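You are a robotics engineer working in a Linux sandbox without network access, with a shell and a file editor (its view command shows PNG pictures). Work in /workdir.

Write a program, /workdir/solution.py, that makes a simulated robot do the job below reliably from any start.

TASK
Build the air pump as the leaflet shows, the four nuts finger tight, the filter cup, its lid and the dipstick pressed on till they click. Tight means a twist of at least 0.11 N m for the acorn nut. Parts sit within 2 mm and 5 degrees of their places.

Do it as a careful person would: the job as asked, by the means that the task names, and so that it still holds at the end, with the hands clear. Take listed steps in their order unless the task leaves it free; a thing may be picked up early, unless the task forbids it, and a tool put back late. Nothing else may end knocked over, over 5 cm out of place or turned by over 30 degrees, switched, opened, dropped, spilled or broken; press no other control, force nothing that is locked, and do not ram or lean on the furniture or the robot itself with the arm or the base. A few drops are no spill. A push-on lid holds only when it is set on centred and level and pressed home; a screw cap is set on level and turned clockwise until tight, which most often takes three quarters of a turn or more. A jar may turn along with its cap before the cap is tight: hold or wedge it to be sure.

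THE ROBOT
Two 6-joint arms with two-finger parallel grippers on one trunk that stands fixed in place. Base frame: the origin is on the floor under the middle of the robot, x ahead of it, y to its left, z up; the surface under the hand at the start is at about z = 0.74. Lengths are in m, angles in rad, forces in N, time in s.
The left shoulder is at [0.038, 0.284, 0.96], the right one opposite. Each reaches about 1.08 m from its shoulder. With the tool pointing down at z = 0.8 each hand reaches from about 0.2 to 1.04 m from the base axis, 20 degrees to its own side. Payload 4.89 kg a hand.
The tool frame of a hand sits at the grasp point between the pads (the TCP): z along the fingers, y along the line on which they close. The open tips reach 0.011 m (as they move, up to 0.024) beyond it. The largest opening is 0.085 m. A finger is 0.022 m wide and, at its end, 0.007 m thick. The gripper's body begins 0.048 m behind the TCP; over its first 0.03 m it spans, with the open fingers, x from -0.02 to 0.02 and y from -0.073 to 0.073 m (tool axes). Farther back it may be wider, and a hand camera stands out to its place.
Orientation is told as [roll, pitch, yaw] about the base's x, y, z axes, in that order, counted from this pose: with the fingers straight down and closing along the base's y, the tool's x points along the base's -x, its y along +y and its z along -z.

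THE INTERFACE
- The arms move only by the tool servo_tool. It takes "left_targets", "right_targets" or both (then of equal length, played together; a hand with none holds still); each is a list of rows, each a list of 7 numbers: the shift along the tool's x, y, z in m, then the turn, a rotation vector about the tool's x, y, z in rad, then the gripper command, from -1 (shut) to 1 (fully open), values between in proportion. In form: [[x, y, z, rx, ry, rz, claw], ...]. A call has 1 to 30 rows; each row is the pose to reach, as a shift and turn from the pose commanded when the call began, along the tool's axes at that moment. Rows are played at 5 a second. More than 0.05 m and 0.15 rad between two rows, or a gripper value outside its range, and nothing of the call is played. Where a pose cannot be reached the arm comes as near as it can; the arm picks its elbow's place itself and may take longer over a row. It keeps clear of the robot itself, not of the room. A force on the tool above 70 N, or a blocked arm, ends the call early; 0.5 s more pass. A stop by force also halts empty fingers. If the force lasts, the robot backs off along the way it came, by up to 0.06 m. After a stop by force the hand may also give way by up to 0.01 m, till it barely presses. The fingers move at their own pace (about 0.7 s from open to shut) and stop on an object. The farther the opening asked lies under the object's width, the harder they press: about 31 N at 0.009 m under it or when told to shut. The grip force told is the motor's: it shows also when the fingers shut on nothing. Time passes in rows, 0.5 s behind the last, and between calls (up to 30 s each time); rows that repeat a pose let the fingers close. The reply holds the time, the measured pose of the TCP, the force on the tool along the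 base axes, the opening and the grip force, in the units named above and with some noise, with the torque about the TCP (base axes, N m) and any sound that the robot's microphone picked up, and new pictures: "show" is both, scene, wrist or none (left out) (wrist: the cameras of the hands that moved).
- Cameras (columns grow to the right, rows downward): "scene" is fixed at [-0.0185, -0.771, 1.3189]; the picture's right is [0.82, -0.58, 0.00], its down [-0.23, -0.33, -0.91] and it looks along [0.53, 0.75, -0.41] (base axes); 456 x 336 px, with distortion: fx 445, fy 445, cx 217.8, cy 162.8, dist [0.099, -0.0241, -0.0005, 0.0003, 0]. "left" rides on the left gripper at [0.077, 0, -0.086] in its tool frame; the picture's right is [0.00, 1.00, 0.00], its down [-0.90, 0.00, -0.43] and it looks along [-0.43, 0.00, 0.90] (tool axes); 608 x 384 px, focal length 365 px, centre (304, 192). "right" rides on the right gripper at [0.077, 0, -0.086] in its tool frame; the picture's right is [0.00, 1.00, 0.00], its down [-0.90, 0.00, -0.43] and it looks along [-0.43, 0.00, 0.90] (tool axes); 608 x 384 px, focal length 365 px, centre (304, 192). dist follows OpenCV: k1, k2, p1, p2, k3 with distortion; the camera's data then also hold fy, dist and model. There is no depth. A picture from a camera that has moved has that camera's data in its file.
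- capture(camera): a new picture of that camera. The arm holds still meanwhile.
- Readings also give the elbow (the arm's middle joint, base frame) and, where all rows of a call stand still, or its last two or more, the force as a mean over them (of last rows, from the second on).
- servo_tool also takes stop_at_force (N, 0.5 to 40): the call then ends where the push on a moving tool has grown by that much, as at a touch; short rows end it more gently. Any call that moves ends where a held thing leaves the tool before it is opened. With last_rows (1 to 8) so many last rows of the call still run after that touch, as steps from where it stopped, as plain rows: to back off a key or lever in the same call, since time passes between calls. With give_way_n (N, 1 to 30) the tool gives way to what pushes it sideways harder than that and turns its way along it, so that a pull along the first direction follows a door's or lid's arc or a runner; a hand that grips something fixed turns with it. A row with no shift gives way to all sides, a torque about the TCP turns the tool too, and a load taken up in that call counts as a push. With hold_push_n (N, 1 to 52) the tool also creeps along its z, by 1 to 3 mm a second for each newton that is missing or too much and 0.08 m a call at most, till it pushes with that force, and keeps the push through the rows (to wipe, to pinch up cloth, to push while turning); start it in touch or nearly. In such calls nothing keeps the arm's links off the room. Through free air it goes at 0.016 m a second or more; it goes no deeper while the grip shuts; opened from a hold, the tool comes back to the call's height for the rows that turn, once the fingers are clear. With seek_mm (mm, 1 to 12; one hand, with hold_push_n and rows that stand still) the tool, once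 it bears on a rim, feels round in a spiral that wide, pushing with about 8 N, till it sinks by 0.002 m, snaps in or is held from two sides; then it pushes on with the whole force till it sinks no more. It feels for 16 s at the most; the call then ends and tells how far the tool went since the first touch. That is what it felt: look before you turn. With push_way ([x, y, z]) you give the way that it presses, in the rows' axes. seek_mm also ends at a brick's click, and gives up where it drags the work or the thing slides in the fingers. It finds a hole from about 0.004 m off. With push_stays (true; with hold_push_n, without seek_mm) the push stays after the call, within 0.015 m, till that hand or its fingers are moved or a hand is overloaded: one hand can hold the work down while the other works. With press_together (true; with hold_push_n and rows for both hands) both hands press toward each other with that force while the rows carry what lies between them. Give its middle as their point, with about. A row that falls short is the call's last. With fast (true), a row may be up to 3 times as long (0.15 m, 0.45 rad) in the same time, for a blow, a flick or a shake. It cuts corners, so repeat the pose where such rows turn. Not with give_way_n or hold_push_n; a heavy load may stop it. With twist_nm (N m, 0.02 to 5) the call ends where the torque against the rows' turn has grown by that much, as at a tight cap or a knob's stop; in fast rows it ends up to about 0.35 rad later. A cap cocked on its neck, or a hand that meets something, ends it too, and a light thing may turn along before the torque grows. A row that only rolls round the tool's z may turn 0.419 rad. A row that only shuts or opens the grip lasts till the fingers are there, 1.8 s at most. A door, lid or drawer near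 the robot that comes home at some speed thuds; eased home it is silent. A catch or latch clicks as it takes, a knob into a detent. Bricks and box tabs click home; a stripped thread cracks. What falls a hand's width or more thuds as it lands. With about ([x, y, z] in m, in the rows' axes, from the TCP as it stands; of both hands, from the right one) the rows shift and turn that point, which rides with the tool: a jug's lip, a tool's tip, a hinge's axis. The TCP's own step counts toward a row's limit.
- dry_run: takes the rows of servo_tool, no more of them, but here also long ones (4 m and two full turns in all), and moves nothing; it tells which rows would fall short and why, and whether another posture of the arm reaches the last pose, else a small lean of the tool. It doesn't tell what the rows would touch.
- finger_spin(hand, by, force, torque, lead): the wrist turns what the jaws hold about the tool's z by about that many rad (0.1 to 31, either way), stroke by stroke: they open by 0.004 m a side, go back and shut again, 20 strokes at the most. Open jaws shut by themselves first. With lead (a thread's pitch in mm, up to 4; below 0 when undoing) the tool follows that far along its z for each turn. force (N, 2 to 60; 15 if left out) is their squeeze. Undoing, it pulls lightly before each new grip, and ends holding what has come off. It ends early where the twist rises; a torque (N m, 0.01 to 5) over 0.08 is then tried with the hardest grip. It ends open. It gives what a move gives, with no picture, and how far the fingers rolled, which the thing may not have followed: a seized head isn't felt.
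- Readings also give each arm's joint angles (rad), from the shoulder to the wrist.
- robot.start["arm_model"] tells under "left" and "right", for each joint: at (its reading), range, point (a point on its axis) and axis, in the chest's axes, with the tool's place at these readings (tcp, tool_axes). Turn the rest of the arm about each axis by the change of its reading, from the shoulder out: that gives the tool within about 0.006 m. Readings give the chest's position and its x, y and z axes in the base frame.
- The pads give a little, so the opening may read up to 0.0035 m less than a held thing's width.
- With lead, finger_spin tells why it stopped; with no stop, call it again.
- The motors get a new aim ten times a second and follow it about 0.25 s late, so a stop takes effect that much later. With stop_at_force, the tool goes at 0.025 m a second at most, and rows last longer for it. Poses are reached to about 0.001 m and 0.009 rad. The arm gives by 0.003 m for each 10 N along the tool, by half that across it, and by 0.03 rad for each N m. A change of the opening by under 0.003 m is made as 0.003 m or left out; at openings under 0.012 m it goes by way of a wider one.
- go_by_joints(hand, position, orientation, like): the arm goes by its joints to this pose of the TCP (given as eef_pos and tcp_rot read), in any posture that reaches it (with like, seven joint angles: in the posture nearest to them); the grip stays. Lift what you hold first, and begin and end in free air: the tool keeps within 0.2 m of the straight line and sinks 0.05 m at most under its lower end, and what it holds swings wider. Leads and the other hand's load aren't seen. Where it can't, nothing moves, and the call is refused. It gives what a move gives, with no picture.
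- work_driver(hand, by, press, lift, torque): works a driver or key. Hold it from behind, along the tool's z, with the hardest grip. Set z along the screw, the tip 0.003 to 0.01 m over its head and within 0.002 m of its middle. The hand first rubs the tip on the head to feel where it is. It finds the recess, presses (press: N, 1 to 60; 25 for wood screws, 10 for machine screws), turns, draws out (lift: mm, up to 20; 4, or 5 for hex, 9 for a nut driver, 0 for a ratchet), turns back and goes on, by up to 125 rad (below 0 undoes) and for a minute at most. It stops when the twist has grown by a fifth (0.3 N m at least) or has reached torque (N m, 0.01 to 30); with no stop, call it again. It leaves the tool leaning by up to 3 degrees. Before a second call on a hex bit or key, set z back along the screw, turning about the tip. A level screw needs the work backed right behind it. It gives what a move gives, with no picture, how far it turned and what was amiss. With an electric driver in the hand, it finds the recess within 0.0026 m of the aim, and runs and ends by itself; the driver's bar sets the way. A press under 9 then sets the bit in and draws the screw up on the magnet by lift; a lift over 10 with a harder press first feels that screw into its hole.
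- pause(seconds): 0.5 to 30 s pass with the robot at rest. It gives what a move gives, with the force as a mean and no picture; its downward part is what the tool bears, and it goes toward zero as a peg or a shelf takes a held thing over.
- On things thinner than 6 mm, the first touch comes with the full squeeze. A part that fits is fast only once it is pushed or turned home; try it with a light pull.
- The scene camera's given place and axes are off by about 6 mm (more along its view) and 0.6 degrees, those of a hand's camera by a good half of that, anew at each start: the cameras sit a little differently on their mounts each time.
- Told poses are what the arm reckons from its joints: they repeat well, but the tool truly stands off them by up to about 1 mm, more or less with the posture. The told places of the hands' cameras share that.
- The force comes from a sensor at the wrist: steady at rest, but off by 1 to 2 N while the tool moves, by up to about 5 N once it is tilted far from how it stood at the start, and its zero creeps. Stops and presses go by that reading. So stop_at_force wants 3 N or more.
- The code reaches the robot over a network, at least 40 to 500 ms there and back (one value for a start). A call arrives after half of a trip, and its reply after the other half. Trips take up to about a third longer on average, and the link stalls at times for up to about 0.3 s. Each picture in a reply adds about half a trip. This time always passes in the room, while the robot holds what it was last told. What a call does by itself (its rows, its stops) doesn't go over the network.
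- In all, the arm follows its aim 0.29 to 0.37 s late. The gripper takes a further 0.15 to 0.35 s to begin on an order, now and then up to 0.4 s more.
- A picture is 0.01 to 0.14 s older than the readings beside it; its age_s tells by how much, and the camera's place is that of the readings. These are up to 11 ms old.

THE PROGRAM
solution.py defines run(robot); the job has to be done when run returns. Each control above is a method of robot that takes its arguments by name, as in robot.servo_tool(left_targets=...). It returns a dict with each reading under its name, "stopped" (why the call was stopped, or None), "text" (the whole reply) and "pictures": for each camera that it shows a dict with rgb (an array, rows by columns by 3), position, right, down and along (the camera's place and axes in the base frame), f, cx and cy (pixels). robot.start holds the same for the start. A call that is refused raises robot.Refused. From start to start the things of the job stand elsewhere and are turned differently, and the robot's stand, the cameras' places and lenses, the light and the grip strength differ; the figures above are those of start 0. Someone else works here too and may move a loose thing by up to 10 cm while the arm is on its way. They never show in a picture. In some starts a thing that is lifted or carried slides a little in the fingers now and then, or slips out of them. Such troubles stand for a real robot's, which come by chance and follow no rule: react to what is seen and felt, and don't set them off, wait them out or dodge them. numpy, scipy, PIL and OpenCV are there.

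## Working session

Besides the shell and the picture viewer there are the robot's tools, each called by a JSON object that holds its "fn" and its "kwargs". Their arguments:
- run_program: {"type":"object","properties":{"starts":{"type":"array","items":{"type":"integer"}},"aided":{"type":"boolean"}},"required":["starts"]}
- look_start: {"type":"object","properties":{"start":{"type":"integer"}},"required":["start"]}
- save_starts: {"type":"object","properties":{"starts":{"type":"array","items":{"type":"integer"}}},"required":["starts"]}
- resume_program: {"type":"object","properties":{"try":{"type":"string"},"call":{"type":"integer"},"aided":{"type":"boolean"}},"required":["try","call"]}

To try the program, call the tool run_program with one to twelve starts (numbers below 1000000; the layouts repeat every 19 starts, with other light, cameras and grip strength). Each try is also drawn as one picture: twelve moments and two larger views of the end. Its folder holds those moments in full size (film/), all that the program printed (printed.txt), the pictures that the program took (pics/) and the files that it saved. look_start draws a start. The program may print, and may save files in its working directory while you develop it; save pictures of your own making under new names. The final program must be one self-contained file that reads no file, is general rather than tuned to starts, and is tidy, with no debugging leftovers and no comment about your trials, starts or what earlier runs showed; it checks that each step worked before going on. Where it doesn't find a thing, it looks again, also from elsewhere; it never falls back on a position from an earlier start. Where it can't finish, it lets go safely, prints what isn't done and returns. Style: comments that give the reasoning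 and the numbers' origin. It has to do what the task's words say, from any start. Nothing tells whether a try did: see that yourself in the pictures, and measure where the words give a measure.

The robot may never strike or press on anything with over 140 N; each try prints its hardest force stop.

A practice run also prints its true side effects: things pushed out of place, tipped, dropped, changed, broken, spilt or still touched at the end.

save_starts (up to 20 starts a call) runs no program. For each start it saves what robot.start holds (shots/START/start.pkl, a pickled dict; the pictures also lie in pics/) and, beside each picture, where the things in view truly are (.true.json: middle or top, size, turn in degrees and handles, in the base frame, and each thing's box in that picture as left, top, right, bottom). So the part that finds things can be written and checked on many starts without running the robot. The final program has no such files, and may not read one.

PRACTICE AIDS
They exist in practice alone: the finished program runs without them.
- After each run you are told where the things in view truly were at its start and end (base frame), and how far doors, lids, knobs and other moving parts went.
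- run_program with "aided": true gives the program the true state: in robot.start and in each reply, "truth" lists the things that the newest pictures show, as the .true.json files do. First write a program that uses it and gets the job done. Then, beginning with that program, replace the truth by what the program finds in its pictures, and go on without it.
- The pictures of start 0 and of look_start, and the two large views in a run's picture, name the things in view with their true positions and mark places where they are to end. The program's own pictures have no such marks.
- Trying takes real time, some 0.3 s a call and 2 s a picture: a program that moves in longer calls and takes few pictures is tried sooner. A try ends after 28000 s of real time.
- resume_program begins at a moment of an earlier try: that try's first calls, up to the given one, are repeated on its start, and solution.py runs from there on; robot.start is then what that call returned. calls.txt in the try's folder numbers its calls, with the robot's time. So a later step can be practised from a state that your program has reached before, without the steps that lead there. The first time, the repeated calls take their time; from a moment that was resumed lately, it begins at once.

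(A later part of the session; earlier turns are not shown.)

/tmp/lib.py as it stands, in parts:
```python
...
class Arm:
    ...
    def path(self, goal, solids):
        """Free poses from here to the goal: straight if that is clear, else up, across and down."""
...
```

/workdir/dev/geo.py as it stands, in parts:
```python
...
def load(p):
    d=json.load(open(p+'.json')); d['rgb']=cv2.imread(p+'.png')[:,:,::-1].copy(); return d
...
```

```bash
cd /workdir && cat src/a_geometry.py src/b_arm.py
```

```text
"""Builds the air pump of the leaflet with two arms and their hand cameras.

The program measures the pump and its own camera mounts, surveys the bench, and then takes the
leaflet's steps in order. Each part is found, looked at closely, gripped, looked at again in the
fingers, set in by feel and checked in a last picture. Lengths are in m, angles in rad, forces in N.
Sizes of parts, bench fittings and gripper were measured in calibrated hand-camera pictures.
"""
import itertools

import cv2
import numpy as np
from scipy.spatial.transform import Rotation

MM = 0.001
DEG = np.pi / 180
UP = np.array([0.0, 0.0, 1.0])
DOWNWARD = np.diag([-1.0, 1.0, -1.0])      # the tool's axes at roll = pitch = yaw = 0


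class Failed(Exception):
    """A step cannot be done; the message tells why."""


class Mishap(Exception):
    """A move met something or the part left the fingers; the step may be tried again."""


# ---------------------------------------------------------------------------------------------
# Geometry. A pose is a 4 x 4 matrix.
# ---------------------------------------------------------------------------------------------
def pose(position=(0, 0, 0), axes=None):
    result = np.eye(4)
    result[:3, 3] = position
    if axes is not None:
        result[:3, :3] = axes
    return result


def turn(x=0.0, y=0.0, z=0.0):
    """The rotation matrix of a rotation vector."""
    return cv2.Rodrigues(np.array([x, y, z], float))[0]


def rotation_vector(axes):
    return Rotation.from_matrix(axes).as_rotvec()


def inverse(frame):
    return pose(-frame[:3, :3].T @ frame[:3, 3], frame[:3, :3].T)


def apply(frame, points):
    return np.asarray(points, float) @ frame[:3, :3].T + frame[:3, 3]


def shifted(frame, shift):
    return pose(frame[:3, 3] + shift, frame[:3, :3])


def backed(frame, distance):
    """A tool pose drawn back along its fingers."""
    return shifted(frame, -distance * frame[:3, 2])


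def unit(vector):
    return vector / (np.linalg.norm(vector, axis=-1, keepdims=True) + 1e-12)


def heading(angle):
    return np.array([np.cos(angle), np.sin(angle), 0.0])


def bearing(vector):
    return np.arctan2(vector[1], vector[0])


def wrap(angle, period=2 * np.pi):
    return (angle + period / 2) % period - period / 2


def angle_between(a, b):
    return np.arccos(np.clip(unit(a) @ unit(b), -1, 1))


def tool_axes(side, lean=0.0):
    """Fingers down, the camera toward the bearing `side`, the hand leaning that way by `lean`."""
    return turn(z=side + np.pi) @ turn(y=-lean) @ DOWNWARD


class Solids:
    """Boxes with rounded upright edges (a full rounding makes a cylinder) to keep clear of."""

    def __init__(self, items):
        self.into = np.array([inverse(frame) for frame, _, _ in items])
        self.middle = np.array([frame[:3, 3] for frame, _, _ in items])
        self.half = np.array([half for _, half, _ in items], float)
        self.rounding = np.array([rounding for _, _, rounding in items], float)

    def distances(self, points, which=slice(None)):
        """Signed distances, solids by points."""
        into, half, rounding = self.into[which], self.half[which], self.rounding[which, None]
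        local = np.abs(points @ into[:, :3, :3].transpose(0, 2, 1) + into[:, None, :3, 3])
        x, y, z = (local - half[:, None]).transpose(2, 0, 1)
        x, y = x + rounding, y + rounding
        side = np.hypot(np.maximum(x, 0), np.maximum(y, 0)) + np.minimum(np.maximum(x, y), 0) - rounding
        return np.hypot(np.maximum(side, 0), np.maximum(z, 0)) + np.minimum(np.maximum(side, z), 0)

    def clearance(self, balls):
        """The least gap to a set of balls (x, y, z, radius), told exactly up to 3 cm."""
        middle = balls[:, :3].mean(0, keepdims=True)
        extent = (np.linalg.norm(balls[:, :3] - middle, axis=1) + balls[:, 3]).max()
        near = np.flatnonzero(self.distances(middle)[:, 0] < extent + 0.03)
        if not len(near):
            return 0.03
        return min(0.03, (self.distances(balls[:, :3], near) - balls[:, 3]).min())

    def hide(self, eye, points):
        """Which of the points lie behind a solid; the last 6 mm before a point are not tested."""
        points = np.atleast_2d(points)
        ends = points + 6 * MM * unit(eye - points)
        samples = ends[:, None] + (eye - ends)[:, None] * np.linspace(0, 1, 40)[:, None] ** 1.5
        return (self.distances(samples.reshape(-1, 3)).min(0).reshape(len(points), -1) < 0).any(1)


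def block(frame, x, y, z, rounding=0.0):
    """A solid given by its ranges in mm along the axes of `frame`."""
    low, high = np.array([x, y, z], float).T * MM
    return frame @ pose((low + high) / 2), (high - low) / 2, rounding * MM


def post(frame, x, y, radius, z):
    return block(frame, (x - radius, x + radius), (y - radius, y + radius), z, radius)


def box_balls(x, y, z, spacing, radius):
    """Balls over the surface of a box that is given by its ranges; everything in mm."""
    ticks = [np.linspace(low, high, int(np.ceil((high - low) / spacing)) + 1) for low, high in (x, y, z)]
    grid = np.stack(np.meshgrid(*ticks, indexing="ij"), -1)
    shell = np.ones(grid.shape[:3], bool)
    shell[1:-1, 1:-1, 1:-1] = False
    return np.c_[grid[shell], np.full(shell.sum(), radius)] * MM


def rod_balls(start, end, radius, count):
    return np.c_[np.linspace(start, end, count), np.full(count, radius)]


def moved_balls(frame, balls):
    return np.c_[apply(frame, balls[:, :3]), balls[:, 3]]


# ---------------------------------------------------------------------------------------------
# The arms
# ---------------------------------------------------------------------------------------------
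OPEN = 0.085
# Link lengths of robot.start["arm_model"]: upper arm, forearm, the wrist's side offset, the link
# between the wrist joints, and from the last of them to the TCP.
UPPER_ARM, FOREARM, WRIST_OFFSET, WRIST_LINK, TOOL_LENGTH = 0.425, 0.392, 0.134, 0.1, 0.242
# The joint ranges, less a margin that also keeps the elbow and the wrist from lying straight.
JOINT_LOW = np.array([-1.9, -1.2, 0.25, -1.0, 0.4, -2.97])
JOINT_HIGH = np.array([1.9, 1.9, 2.75, 4.6, 2.7, 2.97])
# The hand camera's nominal place in the tool frame; its columns are right, down and along.
CAMERA_MOUNT = pose((0.0768, 0, -0.0866), turn(y=-25.45 * DEG) @ turn(z=90 * DEG))


def tip_reach(gap):
    """How far the finger tips stand beyond the TCP: each swings on a link 57.5 mm long."""
    return np.sqrt(0.0575 ** 2 - (gap / 2 - 0.0057) ** 2) - 0.033


def gripper_balls(gap):
    """The hand in the tool frame, in groups. The radii are the safety margins."""
    g, tip = gap / MM / 2, tip_reach(gap) / MM
    finger = np.vstack([box_balls((-11, 11), (g, g + 7.5), (tip - 38, tip), 7.6, 0.3),
                        box_balls((-8, 8), (g + 14, g + 14), (tip - 38, tip - 7), 8, 1)])
    links = np.vstack([box_balls((-19, 19), (g, g + 22), (tip - 42, tip - 42), 13, 3),
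                       box_balls((-19, 19), (g + 33, g + 33), (tip - 52, tip - 52), 10, 4),
                       box_balls((-19, 19), (47 + 0.6 * g,) * 2, (-60, -60), 10, 5),
                       box_balls((-19, 19), (60 + 0.25 * g,) * 2, (-95, -75), 10, 5)])
    mirror = np.array([1, -1, 1, 1])
    body = np.vstack([box_balls((-20, 20), (-40, 40), (-85, -63), 14, 6),
                      box_balls((-54, -35), (-18, 18), (-119, -84), 12, 7),     # the box opposite the camera
                      box_balls((66, 98), (-22, 22), (-114, -84), 12, 7),       # the camera
                      rod_balls((0.04, 0, -0.125), (0.07, 0, -0.11), 0.02, 3),  # its bracket
                      rod_balls((0, 0, -0.12), (0, 0, -0.26), 0.047, 7)])
    return [np.vstack([finger, finger * mirror]), np.vstack([links, links * mirror]), body]


class Arm:
    """One arm: its kinematics, its commanded pose and its moves."""

    def __init__(self, robot, name):
        self.robot, self.name = robot, name
        self.side = 1 if name == "left" else -1
        # The left arm is the right one's mirror image, so one set of formulas serves both.
        self.mirror = np.diag([1.0, -self.side, 1.0, 1.0])
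        shoulder = np.add(robot.start["chest position"], robot.start["arm_model"][name]["point"][0])
        self.shoulder = apply(self.mirror, shoulder)
        self.reply = robot.start
        self.aim = self.measured
        self.opening = self.gap
        self.sureness = 0              # free moves since the commanded pose was last unknown
        self.load = None               # balls round the held part, in the tool frame
        self.sounds = []

    def reading(self, what):
        return self.reply[f"{self.name}_{what}"]

    @property
    def measured(self):
        axes = Rotation.from_euler("xyz", self.reading("tcp_rot")).as_matrix() @ DOWNWARD
        return pose(self.reading("eef_pos"), axes)

    @property
    def gap(self):
        return self.reading("finger_gap")

    def joints(self, tool):
        """The six joint angles for a tool pose, elbow up, or None where it is out of reach."""
        tool = self.mirror @ tool @ self.mirror
        x, z = tool[:3, 0], tool[:3, 2]
        wrist = tool[:3, 3] - TOOL_LENGTH * z - self.shoulder
        if np.hypot(*wrist[:2]) < WRIST_OFFSET + 0.08:
            return None
        pan = bearing(wrist) - np.arcsin(WRIST_OFFSET / np.hypot(*wrist[:2]))
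        out, across = heading(pan), heading(pan + np.pi / 2)
        pitch = np.arctan2(-z @ out, -z[2])
        link = np.cos(pitch) * out - np.sin(pitch) * UP
        far, high = (wrist - WRIST_LINK * link) @ out, (wrist - WRIST_LINK * link)[2]
        bend = (far ** 2 + high ** 2 - UPPER_ARM ** 2 - FOREARM ** 2) / (2 * UPPER_ARM * FOREARM)
        if abs(bend) >= 1:
            return None
        elbow = np.arccos(bend)
        lift = np.arctan2(far, high) - np.arctan2(FOREARM * np.sin(elbow), UPPER_ARM + FOREARM * bend)
        angles = np.array([pan, lift, elbow, lift + elbow - pitch, np.arccos(np.clip(z @ across, -1, 1)),
                           np.arctan2(-np.cross(z, link) @ x, -link @ x)])
        return angles if (angles > JOINT_LOW).all() and (angles < JOINT_HIGH).all() else None

    def forward(self, angles):
        """The tool pose at these joint angles, and balls round the forearm and the wrist."""
        pan, lift, elbow, tilt, swing, roll = angles
        out, across = heading(pan), heading(pan + np.pi / 2)
        pitch = lift + elbow - tilt
        link = np.cos(pitch) * out - np.sin(pitch) * UP
        z = np.cos(swing) * across - np.sin(swing) * (np.sin(pitch) * out + np.cos(pitch) * UP)
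        x = -np.cos(roll) * link - np.sin(roll) * np.cross(z, link)
        bend = self.shoulder + UPPER_ARM * (np.sin(lift) * out + np.cos(lift) * UP)
        end = bend + FOREARM * (np.sin(lift + elbow) * out + np.cos(lift + elbow) * UP)
        first = end + WRIST_OFFSET * across
        second = first + WRIST_LINK * link
        tool = pose(second + TOOL_LENGTH * z, np.c_[x, np.cross(z, x), z])
        balls = np.vstack([rod_balls(bend, end, 0.06, 8), rod_balls(end - 0.02 * across, first, 0.06, 5),
                           rod_balls(first - 0.02 * link, second, 0.055, 4)])
        return self.mirror @ tool @ self.mirror, moved_balls(self.mirror, balls)

    def clearance(self, tool, hand, solids):
        """The least gap of the hand (groups of balls) and the arm to the solids; -1 if out of reach."""
        angles = self.joints(tool)
        if angles is None:
            return -1.0
        links = self.forward(angles)[1]
        # The hand must not fold back onto its own forearm either.
        body = apply(tool, [(0, 0, 0), (0, 0, -0.08), (0.08, 0, -0.1)])
        least = np.linalg.norm(body[:, None] - links[:10, :3], axis=2).min() - 0.125
        for balls in [moved_balls(tool, group) for group in hand] + [links]:
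            least = min(least, solids.clearance(balls))
            if least < -0.01:
                break
        return least

    def strain(self, tool):
        """How awkward a reachable pose is: 0 with a level wrist and a well bent elbow."""
        _, lift, elbow, tilt, swing, roll = self.joints(tool)
        return ((lift + elbow - tilt) ** 2 + 0.5 * (swing - np.pi / 2) ** 2 + 0.03 * roll ** 2
                + 2 * max(0.0, 0.8 - elbow) + max(0.0, elbow - 2.4))

    def path(self, goal, solids):
        """Free poses from here to the goal: straight if that is clear, else up, across and down."""
        hand = gripper_balls(self.opening) + ([] if self.load is None else [self.load])
        start = self.aim
        if self.joints(start) is None or self.joints(goal) is None:
            return None

        def across(a, b):
            first, last = self.joints(a), self.joints(b)
            if first is None or last is None:
                return [a, b]
            count = int(max(np.abs(last - first) / (0.03, 0.04, 0.05, 0.08, 0.08, 0.12))) + 2
            return [self.forward(angles)[0] for angles in np.linspace(first, last, count)]

        def raised(tool, height, along):
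            rise = max(0.0, height - tool[2, 3])
            return backed(tool, rise / max(0.5, -tool[2, 2])) if along else shifted(tool, rise * UP)

        def free(poses):
            # Near its two ends a path may be as tight as they are; between them it keeps 12 mm,
            # which covers the corners that the lagging arm cuts.
            for tool in poses[len(poses) // 2:] + poses[:len(poses) // 2]:
                wanted = min(0.012, *(room - 0.002 + 0.1 * np.linalg.norm(tool[:3, 3] - end[:3, 3])
                                      for end, room in ends))
                if self.clearance(tool, hand, solids) < wanted:
                    return False
            return True

        ends = [(end, self.clearance(end, hand, solids)) for end in (start, goal)]
        low = min(start[2, 3], goal[2, 3])
        for height in low + np.array([0, 0.04, 0.08, 0.13, 0.18, 0.24, 0.3, 0.36]):
            for out_along, in_along in itertools.product((False, True), repeat=2):
                a, b = raised(start, height, out_along), raised(goal, height, in_along)
                legs = [line(start, a, 0.02), across(a, b), line(b, goal, 0.02)]
                if free(sum(legs, [])):
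                    return legs
        return None

    def travel(self, goal, solids):
        """Goes to a pose through free air."""
        legs = self.path(goal, solids)
        if legs is None:
            raise Mishap(f"the {self.name} hand has no free way")
        rows = [self.aim]
        for leg in legs:
            for before, tool in zip(leg, leg[1:]):
                if not small_step(rows[-1], tool):
                    rows.append(before)
            if not np.allclose(rows[-1], leg[-1]):
                rows.append(leg[-1])
        self.move(*rows[1:], goal)

    def play(self, poses, **options):
        """Plays up to 30 poses as one call and keeps track of the commanded pose."""
        back = inverse(self.aim)
        claw = float(np.clip(2 * self.opening / OPEN - 1, -1, 1))
        rows = [[*map(float, (back @ tool)[:3, 3]), *map(float, rotation_vector((back @ tool)[:3, :3])), claw]
                for tool in poses]
        self.note(self.robot.servo_tool(**{self.name + "_targets": rows}, **options))
        if not self.reply["stopped"]:
            self.aim = poses[-1]
            return False
        # After a stop the commanded pose lies on the rows' line, as far along as the tool got.
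        passed = [tool for a, b in zip([self.aim] + poses, poses) for tool in line(a, b, 0.2 * MM, 0.002)]
        here = self.measured
        self.aim = min(passed, key=lambda tool: np.linalg.norm(tool[:3, 3] - here[:3, 3])
                       + 0.01 * np.linalg.norm(tool[:3, :3] - here[:3, :3]))
        return True

    def note(self, reply):
        self.reply = reply
        if reply.get("heard"):
            self.sounds.append(str(reply["heard"]))

    def move(self, *poses, step=0.04):
        """Straight moves that are to meet nothing."""
        rows = [tool for a, b in zip((self.aim,) + poses, poses) for tool in line(a, b, step)[1:]]
        for first in range(0, len(rows), 30):
            if self.play(rows[first:first + 30]):
                self.sureness = 0
                raise Mishap(f"the {self.name} hand was stopped: {self.reply['stopped']}")
        self.anchor()

    def anchor(self):
        """Ties the commanded pose to the readings; for free air only, where the arm is not bent.

        The arm comes to rest on a grid of about 1 mm and 9 mrad, so one reading is a poor guess of
        the commanded pose. The readings are averaged, the more the longer nothing has upset it.
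        """
        error = inverse(self.aim) @ self.measured
        if np.linalg.norm(error[:3, 3]) > 2.5 * MM or np.linalg.norm(rotation_vector(error[:3, :3])) > 0.02:
            self.sureness = 0
        self.sureness += 1
        self.aim = self.aim @ pose(error[:3, 3] * max(0.25, 1 / self.sureness),
                                   turn(*rotation_vector(error[:3, :3]) * max(0.1, 1 / self.sureness)))

    def settle(self, goal, within=0.5 * MM):
        """Goes to a pose close by, and tries up to three times for the nearest point of the grid."""
        self.move(goal)
        for _ in range(3):
            error = goal[:3, 3] - self.measured[:3, 3]
            if np.hypot(*error[:2]) < within and abs(error[2]) < 2 * within:
                break
            self.play([shifted(self.aim, 0.8 * error)])

    def feel(self, shift, force, step=4 * MM):
        """Moves in a straight line till the push has grown by `force`; tells whether it did."""
        rows = line(self.aim, shifted(self.aim, shift), step)[1:]
        return any(self.play(rows[first:first + 30], stop_at_force=force) for first in range(0, len(rows), 30))

    def grip(self, opening):
        self.opening = float(np.clip(opening, 0, OPEN))
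        self.play([self.aim])

    def hold_still(self):
        self.play([self.aim] * 2)


def line(a, b, step, swing=0.14):
    """Poses from a to b, both included, no more than `step` and `swing` apart."""
    shift, rotation = b[:3, 3] - a[:3, 3], rotation_vector(a[:3, :3].T @ b[:3, :3])
    count = max(1, int(np.ceil(max(np.linalg.norm(shift) / step, np.linalg.norm(rotation) / swing))))
    return [pose(a[:3, 3] + share * shift, a[:3, :3] @ turn(*share * rotation))
            for share in np.linspace(0, 1, count + 1)]


def small_step(a, b):
    return len(line(a, b, 0.04)) == 2
```

```bash
cd /workdir && cat dev/collect0.py dev/geo.py dev/mont.py
```

```text
import pickle
def bench_solids(P):
    return [block(P,(-600,900),(-1500,1500),(-50,0)),block(P,(-50,70),(-58,58),(0,100)),block(P,(-30,30),(-42,42),(0,197)),post(P,-53,0,11,(0,62)),
      block(P,(130,330),(-440,0),(0,200)),block(P,(165,330),(-440,0),(0,275)),block(P@pose((.12,0,0),turn(y=28*DEG)),(0,100),(0,480),(0,320)),block(P,(130,400),(-1100,-560),(0,280)),
      post(P,45,-355,11,(0,68)),block(P,(-250,-50),(-200,480),(0,62))]
def look(A,t,d,S,avoid=(),tilts=(0,15,30,45),want=0):
    c=[]
    for side in np.arange(0,360,30)*DEG:
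        for tl in tilts:
            R=tool_axes(side,tl*DEG-25.45*DEG); C=pose(axes=R)@CAMERA_MOUNT
            v=C[:3,:3]@unit(np.array([0,-0.1,1.])); eye=t-d*v; T=pose(eye-C[:3,3],R)
            if A.joints(T) is None: continue
            c.append((abs(tl-want)*DEG*2+A.strain(T)+sum(3*max(0,np.cos(side-a)) for a in avoid)+0.1*np.abs(A.joints(T)-A.joints(A.aim))[5],side,T,eye))
    for _,side,T,eye in sorted(c,key=lambda x:x[0]):
        if A.clearance(T,gripper_balls(A.opening),S)>0.01 and A.path(T,S):
            A.travel(T,S); A.hold_still(); return side
def run(robot):
    L,R=Arm(robot,'left'),Arm(robot,'right')
    w=[t['centre'] for t in robot.start['truth'] if 'washer' in t['name']]
    w=max(w,key=lambda c:c[1]); o=np.array([w[0]-.045,w[1]+.145,.74])
    if len([t for t in robot.start['truth'] if 'washer' in t['name']])==3: o[1]+=.05
    P=pose(o); S=Solids(bench_solids(P)); data=[]; truth={}
    def shot(A,tag):
        r=robot.capture(camera=A.name); data.append(dict(tag=tag,hand=A.name,pic=r['pictures'][A.name],tool=A.measured,gap=A.gap,truth=r['truth'],q=A.reading('joint angles'),mine=A.joints(A.measured)))
        for t in r['truth']: truth[(t['name'],tuple(t['centre']))]=t
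    def park(A): A.travel(pose((0.3,0.58*A.side,1.1),tool_axes(np.pi)),S)
    park(R)
    for A in (L,R):
        av=[]
        for k in range(4):
            s=look(A,o+(0,0,0.13),0.26,S,av,want=(15,30,30,30)[k])
            if s is not None: av.append(s); shot(A,'pump')
        for y in ((0.1,0.36) if A is L else (-0.15,-0.4)):
            for x in (-0.13,0.06):
                if look(A,o+(x,y,0),0.36,S) is not None: shot(A,'survey')
        ts=[t for t in truth.values() if (t['centre'][1]>o[1]-0.03)==(A is L) and 'leaflet' not in t['name']]
        n=0
        for t in sorted(ts,key=lambda t:t['centre'][1]):
            if 'washer' in t['name'] and t['centre'][2]>.755:
                n+=1
                if n>1: continue
            if look(A,np.array(t['centre']),0.19,S,want=15) is not None: shot(A,t['name'])
        park(A)
    pickle.dump(dict(data=data,origin=o),open('data.pkl','wb'))
import json,cv2,numpy as np
def load(p):
    d=json.load(open(p+'.json')); d['rgb']=cv2.imread(p+'.png')[:,:,::-1].copy(); return d
def ray(d,u,v):
    return np.array(d['along'])+(u-d['cx'])/d['f']*np.array(d['right'])+(v-d['cy'])/d['f']*np.array(d['down'])
def onz(d,u,v,z):
    r=ray(d,u,v); c=np.array(d['position']); return c+r*(z-c[2])/r[2]
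def proj(d,P):
    q=np.array(P)-d['position']; z=q@np.array(d['along'])
    return np.stack([d['cx']+d['f']*(q@np.array(d['right']))/z,d['cy']+d['f']*(q@np.array(d['down']))/z],-1)
def tri(obs):
    A=np.zeros((3,3));b=np.zeros(3)
    for d,u,v in obs:
        r=ray(d,u,v);r/=np.linalg.norm(r);M=np.eye(3)-np.outer(r,r);A+=M;b+=M@d['position']
    return np.linalg.solve(A,b)
def rect(d,o,ex,ey,w,h):
    u,v=np.meshgrid(np.arange(w),np.arange(h)); P=np.array(o)+u[...,None]*np.array(ex)+v[...,None]*np.array(ey)
    q=proj(d,P).astype(np.float32)
    return cv2.remap(d['rgb'][:,:,::-1],q[...,0],q[...,1],cv2.INTER_CUBIC)
import sys,cv2,numpy as np
# usage: mont.py cols scale files...
cols=int(sys.argv[1]); sc=float(sys.argv[2]); fs=sys.argv[3:]
ims=[]
for f in fs:
    im=cv2.imread(f); im=cv2.resize(im,(int(608*sc),int(384*sc)),interpolation=cv2.INTER_CUBIC if sc>1 else cv2.INTER_AREA)
    cv2.putText(im,f.split('/')[-1][:-4],(3,14),0,0.5,(0,255,255),1); ims.append(im)
while len(ims)%cols: ims.append(ims[0]*0)
cv2.imwrite('/workdir/v/a.png',np.vstack([np.hstack(ims[i:i+cols]) for i in range(0,len(ims),cols)]))
```

```bash
cd /workdir && tail -8 runs/014_start9/calls.txt | cut -c1-600; ls runs/014_start9 runs/014_start9/film runs/014_start9/pics | head -60; python3 -c "
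import json
for c in ['scene','left','right']:
    t=json.load(open('shots/9/pics/000_%s.true.json'%c))
    print(c,[(x['name'],x.get('centre')) for x in (t if isinstance(t,list) else t['things'])])
"
```

```text
92 174.4 s capture
93 176.8 s servo_tool
94 178.1 s servo_tool
95 178.3 s capture
96 180.2 s servo_tool
97 181.5 s servo_tool
98 181.8 s capture
99 184.6 s servo_tool
runs/014_start9:
calls.txt
film
film.png
pics
printed.txt
solution.py

runs/014_start9/film:
00_0s.png
01_11s.png
02_26s.png
03_44s.png
04_65s.png
05_76s.png
06_91s.png
07_102s.png
08_118s.png
09_148s.png
10_169s.png
11_185s.png

runs/014_start9/pics:
000_left.json
000_left.png
000_right.json
000_right.png
000_scene.json
000_scene.png
005_left.json
005_left.png
009_left.json
009_left.png
013_left.json
013_left.png
018_left.json
018_left.png
022_left.json
022_left.png
026_left.json
026_left.png
030_left.json
030_left.png
033_left.json
033_left.png
037_left.json
037_left.png
041_left.json
041_left.png
044_left.json
044_left.png
048_left.json
048_left.png
052_left.json
052_left.png
056_left.json
056_left.png
061_right.json
061_right.png
065_right.json
scene [('base gasket', [0.476, 0.129, 0.762]), ('copper gasket', [0.399, 0.237, 0.762]), ('head gasket', [0.479, 0.242, 0.762]), ('valve plate', [0.385, 0.127, 0.765]), ('finned cylinder', [0.311, -0.04, 0.77]), ('intake valve', [0.367, -0.15, 0.748]), ('outlet valve', [0.299, -0.262, 0.748]), ('cylinder head', [0.343, 0.361, 0.756]), ('stud washer', [0.485, -0.215, 0.76]), ('stud washer', [0.485, -0.265, 0.76]), ('stud washer', [0.485, -0.315, 0.76]), ('filter element', [0.436, -0.446, 0.751]), ('acorn nut', [0.332, -0.408, 0.747]), ('acorn nut', [0.514, -0.01, 0.747]), ('acorn nut', [0.422, -0.337, 0.747]), ('acorn nut', [0.293, -0.206, 0.747])]
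left [('base gasket', [0.476, 0.129, 0.762]), ('copper gasket', [0.399, 0.237, 0.762]), ('head gasket', [0.479, 0.242, 0.762]), ('valve plate', [0.385, 0.127, 0.765]), ('finned cylinder', [0.311, -0.04, 0.77]), ('intake valve', [0.367, -0.15, 0.748]), ('outlet valve', [0.299, -0.262, 0.748]), ('cylinder head', [0.343, 0.361, 0.756]), ('stud washer', [0.485, -0.215, 0.76]), ('stud washer', [0.485, -0.265, 0.76]), ('stud washer', [0.485, -0.315, 0.76]), ('filter element', [0.436, -0.446, 0.751]), ('acorn nut', [0.332, -0.408, 0.747]), ('acorn nut', [0.514, -0.01, 0.747]), ('acorn nut', [0.422, -0.337, 0.747]), ('acorn nut', [0.293, -0.206, 0.747])]
right [('base gasket', [0.476, 0.129, 0.762]), ('copper gasket', [0.399, 0.237, 0.762]), ('head gasket', [0.479, 0.242, 0.762]), ('valve plate', [0.385, 0.127, 0.765]), ('finned cylinder', [0.311, -0.04, 0.77]), ('intake valve', [0.367, -0.15, 0.748]), ('outlet valve', [0.299, -0.262, 0.748]), ('cylinder head', [0.343, 0.361, 0.756]), ('stud washer', [0.485, -0.215, 0.76]), ('stud washer', [0.485, -0.265, 0.76]), ('stud washer', [0.485, -0.315, 0.76]), ('filter element', [0.436, -0.446, 0.751]), ('acorn nut', [0.332, -0.408, 0.747]), ('acorn nut', [0.514, -0.01, 0.747]), ('acorn nut', [0.422, -0.337, 0.747]), ('acorn nut', [0.293, -0.206, 0.747])]
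```

View /workdir/runs/014_start9/film.png

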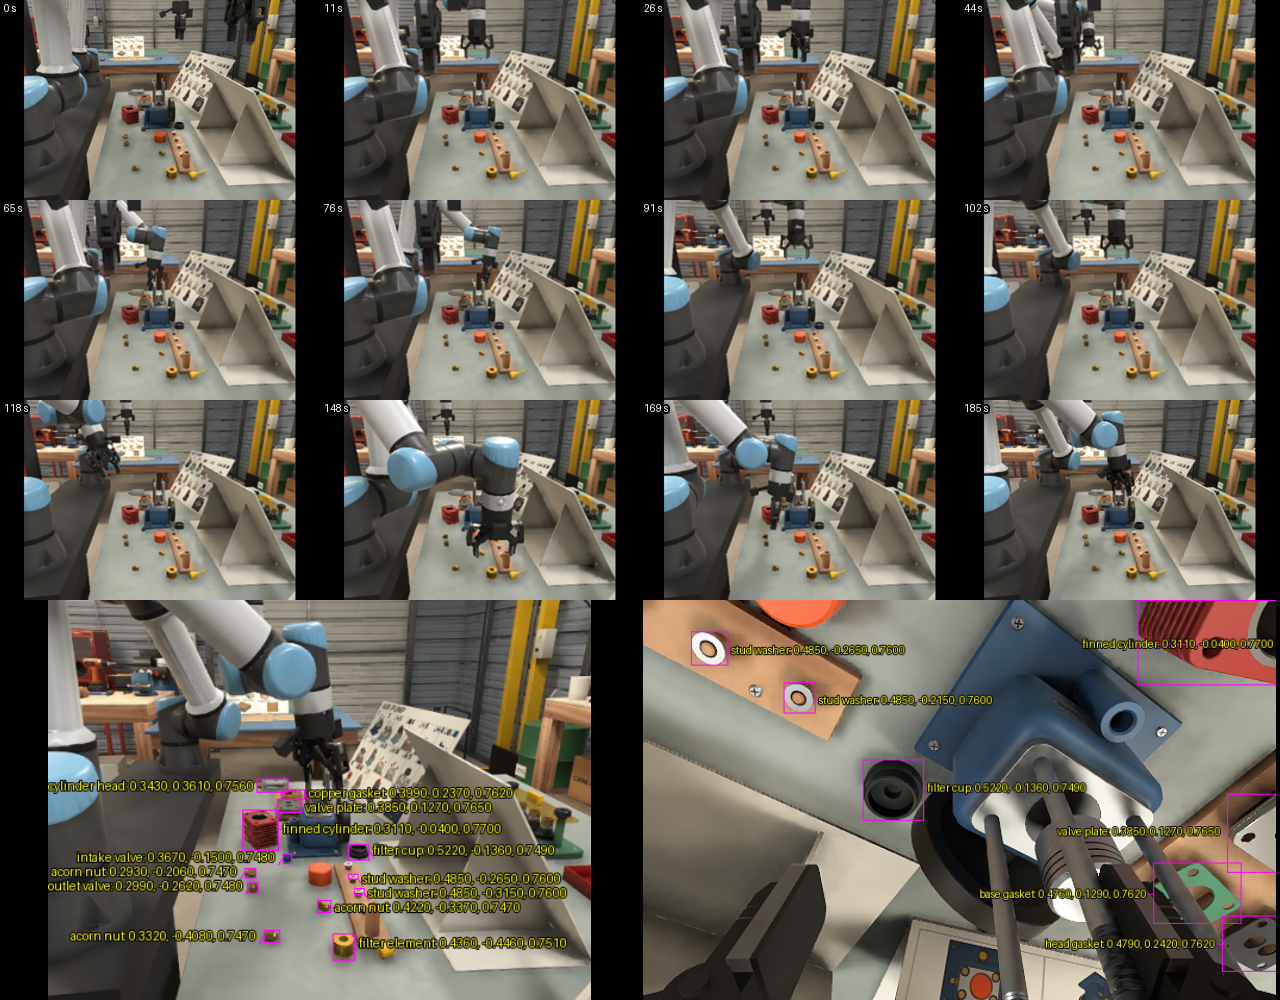

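```bash
cd /workdir && cat runs/014_start9/printed.txt | tail -20; ls runs/014_start9/pics | grep png | tail -14
```

```text
Traceback (most recent call last):
  File "solution.py", line 448, in run
    if look(A,np.array(t['centre']),0.19,S,want=15) is not None: shot(A,t['name'])
       ~~~~^^^^^^^^^^^^^^^^^^^^^^^^^^^^^^^^^^^^^^^^
  File "solution.py", line 422, in look
    A.travel(T,S); A.hold_still(); return side
    ~~~~~~~~^^^^^
  File "solution.py", line 327, in travel
    self.move(*rows[1:], goal)
    ~~~~~~~~~^^^^^^^^^^^^^^^^^
  File "solution.py", line 357, in move
    raise Mishap(f"the {self.name} hand was stopped: {self.reply['stopped']}")
<run_path>.Mishap: the right hand was stopped: stopped in row 8 (right hand): the force on the tool passed its limit at 109 N (the readings are from after the stop); the commanded pose is now the measured one
074_right.png
078_right.png
081_right.png
086_right.png
090_right.png
093_right.png
097_right.png
100_right.png
104_right.png
107_right.png
111_right.png
114_right.png
118_right.png
121_right.png
```

```bash
cd /workdir && cat > dev/ds.py <<'E'
import pickle,glob,numpy as np,cv2
SETS={int(p.split('start')[1].split('/')[0]):p for p in glob.glob('/workdir/runs/01[34]_start*/data.pkl')}
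def ds(n): return pickle.load(open(SETS[n],'rb'))
def mont(ims,cols,scale=1,labels=None,name='a'):
    out=[]
    for i,im in enumerate(ims):
        im=np.ascontiguousarray(im)
        if im.ndim==2: im=np.dstack([im]*3)
        im=np.clip(im,0,255).astype(np.uint8)
        if scale!=1: im=cv2.resize(im,None,fx=scale,fy=scale,interpolation=cv2.INTER_CUBIC if scale>1 else cv2.INTER_AREA)
        if labels is not None: cv2.putText(im,str(labels[i]),(3,14),0,0.45,(255,255,0),1)
        out.append(im)
    h=max(i.shape[0] for i in out); w=max(i.shape[1] for i in out)
    out=[np.pad(i,((0,h-i.shape[0]),(0,w-i.shape[1]),(0,0))) for i in out]
    while len(out)%cols: out.append(out[0]*0)
    cv2.imwrite('/workdir/v/%s.png'%name,np.vstack([np.hstack(out[i:i+cols]) for i in range(0,len(out),cols)])[:,:,::-1])
E
python3 -c "
import sys; sys.path.insert(0,'dev')
from ds import *
ims=[]
for n in (1,5,12):
    D=ds(n)['data']; ims+= [d['pic']['rgb'] for d in D if d['tag']=='pump'][:3]
mont(ims,3,1)
print([d['tag'] for d in ds(1)['data']]); print(ds(1)['data'][0]['pic'].keys())
"
```

```text
['pump', 'pump', 'pump', 'pump', 'survey', 'survey', 'survey', 'survey', 'finned cylinder', 'base gasket', 'valve plate', 'head gasket', 'copper gasket', 'cylinder head', 'pump', 'pump', 'pump', 'pump', 'survey', 'survey', 'survey', 'survey', 'stud washer', 'filter element', 'outlet valve', 'acorn nut', 'acorn nut', 'intake valve']
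dict_keys(['position', 'right', 'down', 'along', 'f', 'cx', 'cy', 'age_s', 'rgb'])
```

View /workdir/v/a.png

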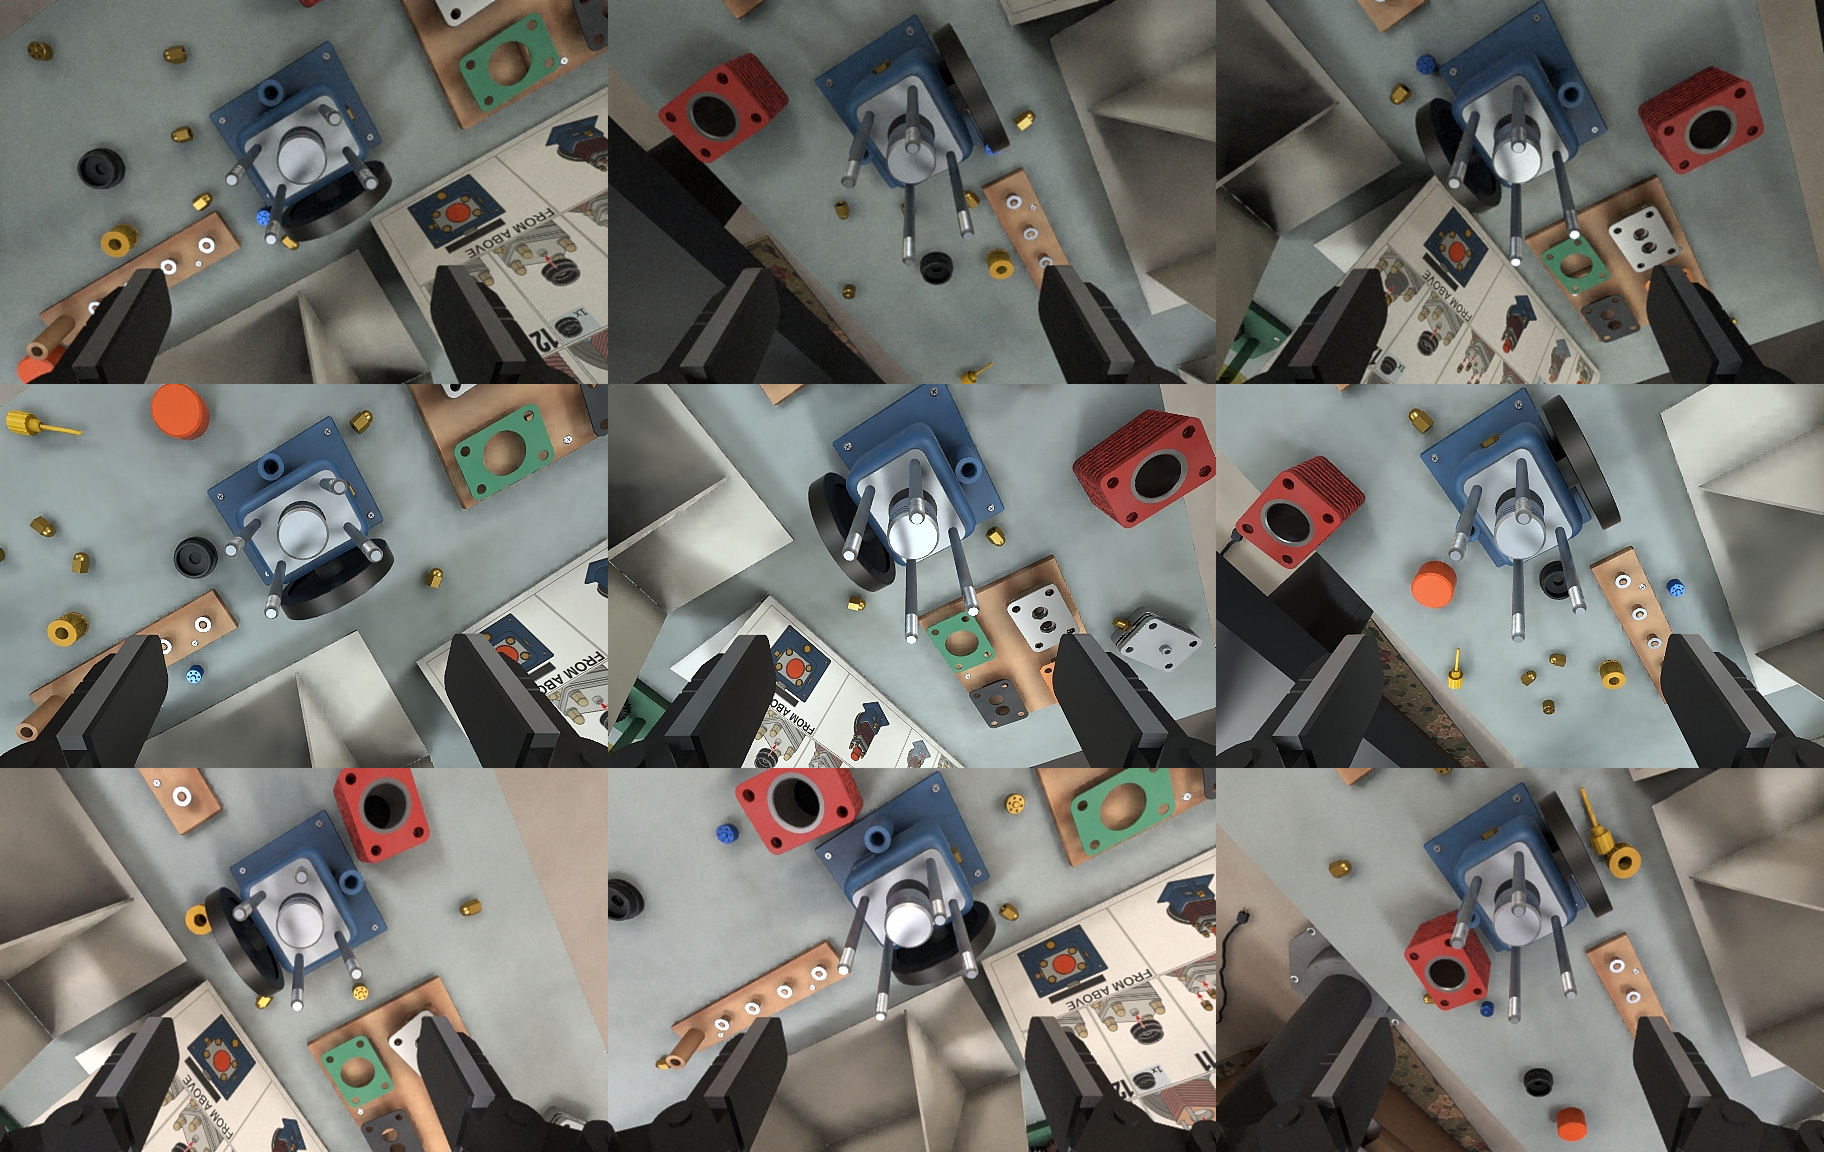

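```bash
cd /workdir && python3 -c "
import sys; sys.path.insert(0,'dev')
from ds import *
D=ds(5); d=D['data'][0]; print(D['origin']); p=d['pic']; print({k:v for k,v in p.items() if k!='rgb'}); print(d['tool'], d['gap'])
for n in SETS: print(n, ds(n)['origin'])
ims=[cv2.resize(D['data'][i]['pic']['rgb'][y:y+270,170:430],None,fx=3.4,fy=3.4,interpolation=cv2.INTER_CUBIC) for i,y in ((0,10),(1,0))]
mont(ims,2,1)
"
```

```text
[0.49 0.08 0.74]
{'position': array([0.4529, 0.101 , 1.1269]), 'right': array([0.4973, 0.8676, 0.0035]), 'down': array([ 0.8375, -0.4812,  0.2592]), 'along': array([ 0.2266, -0.126 , -0.9658]), 'f': 364.8, 'cx': 304.0, 'cy': 192.0, 'age_s': 0.108}
[[-0.85332849  0.49735168 -0.15643464  0.5053    ]
 [ 0.48858332  0.86754401  0.09302544  0.0712    ]
 [ 0.18198029  0.0029499  -0.98329775  1.0276    ]
 [ 0.          0.          0.          1.        ]] 0.0852
6 [0.59 0.03 0.74]
5 [0.49 0.08 0.74]
1 [ 0.44 -0.02  0.74]
17 [ 0.59 -0.02  0.74]
8 [0.54 0.08 0.74]
3 [0.59 0.03 0.74]
12 [0.79 0.23 0.74]
11 [ 0.44 -0.02  0.74]
```

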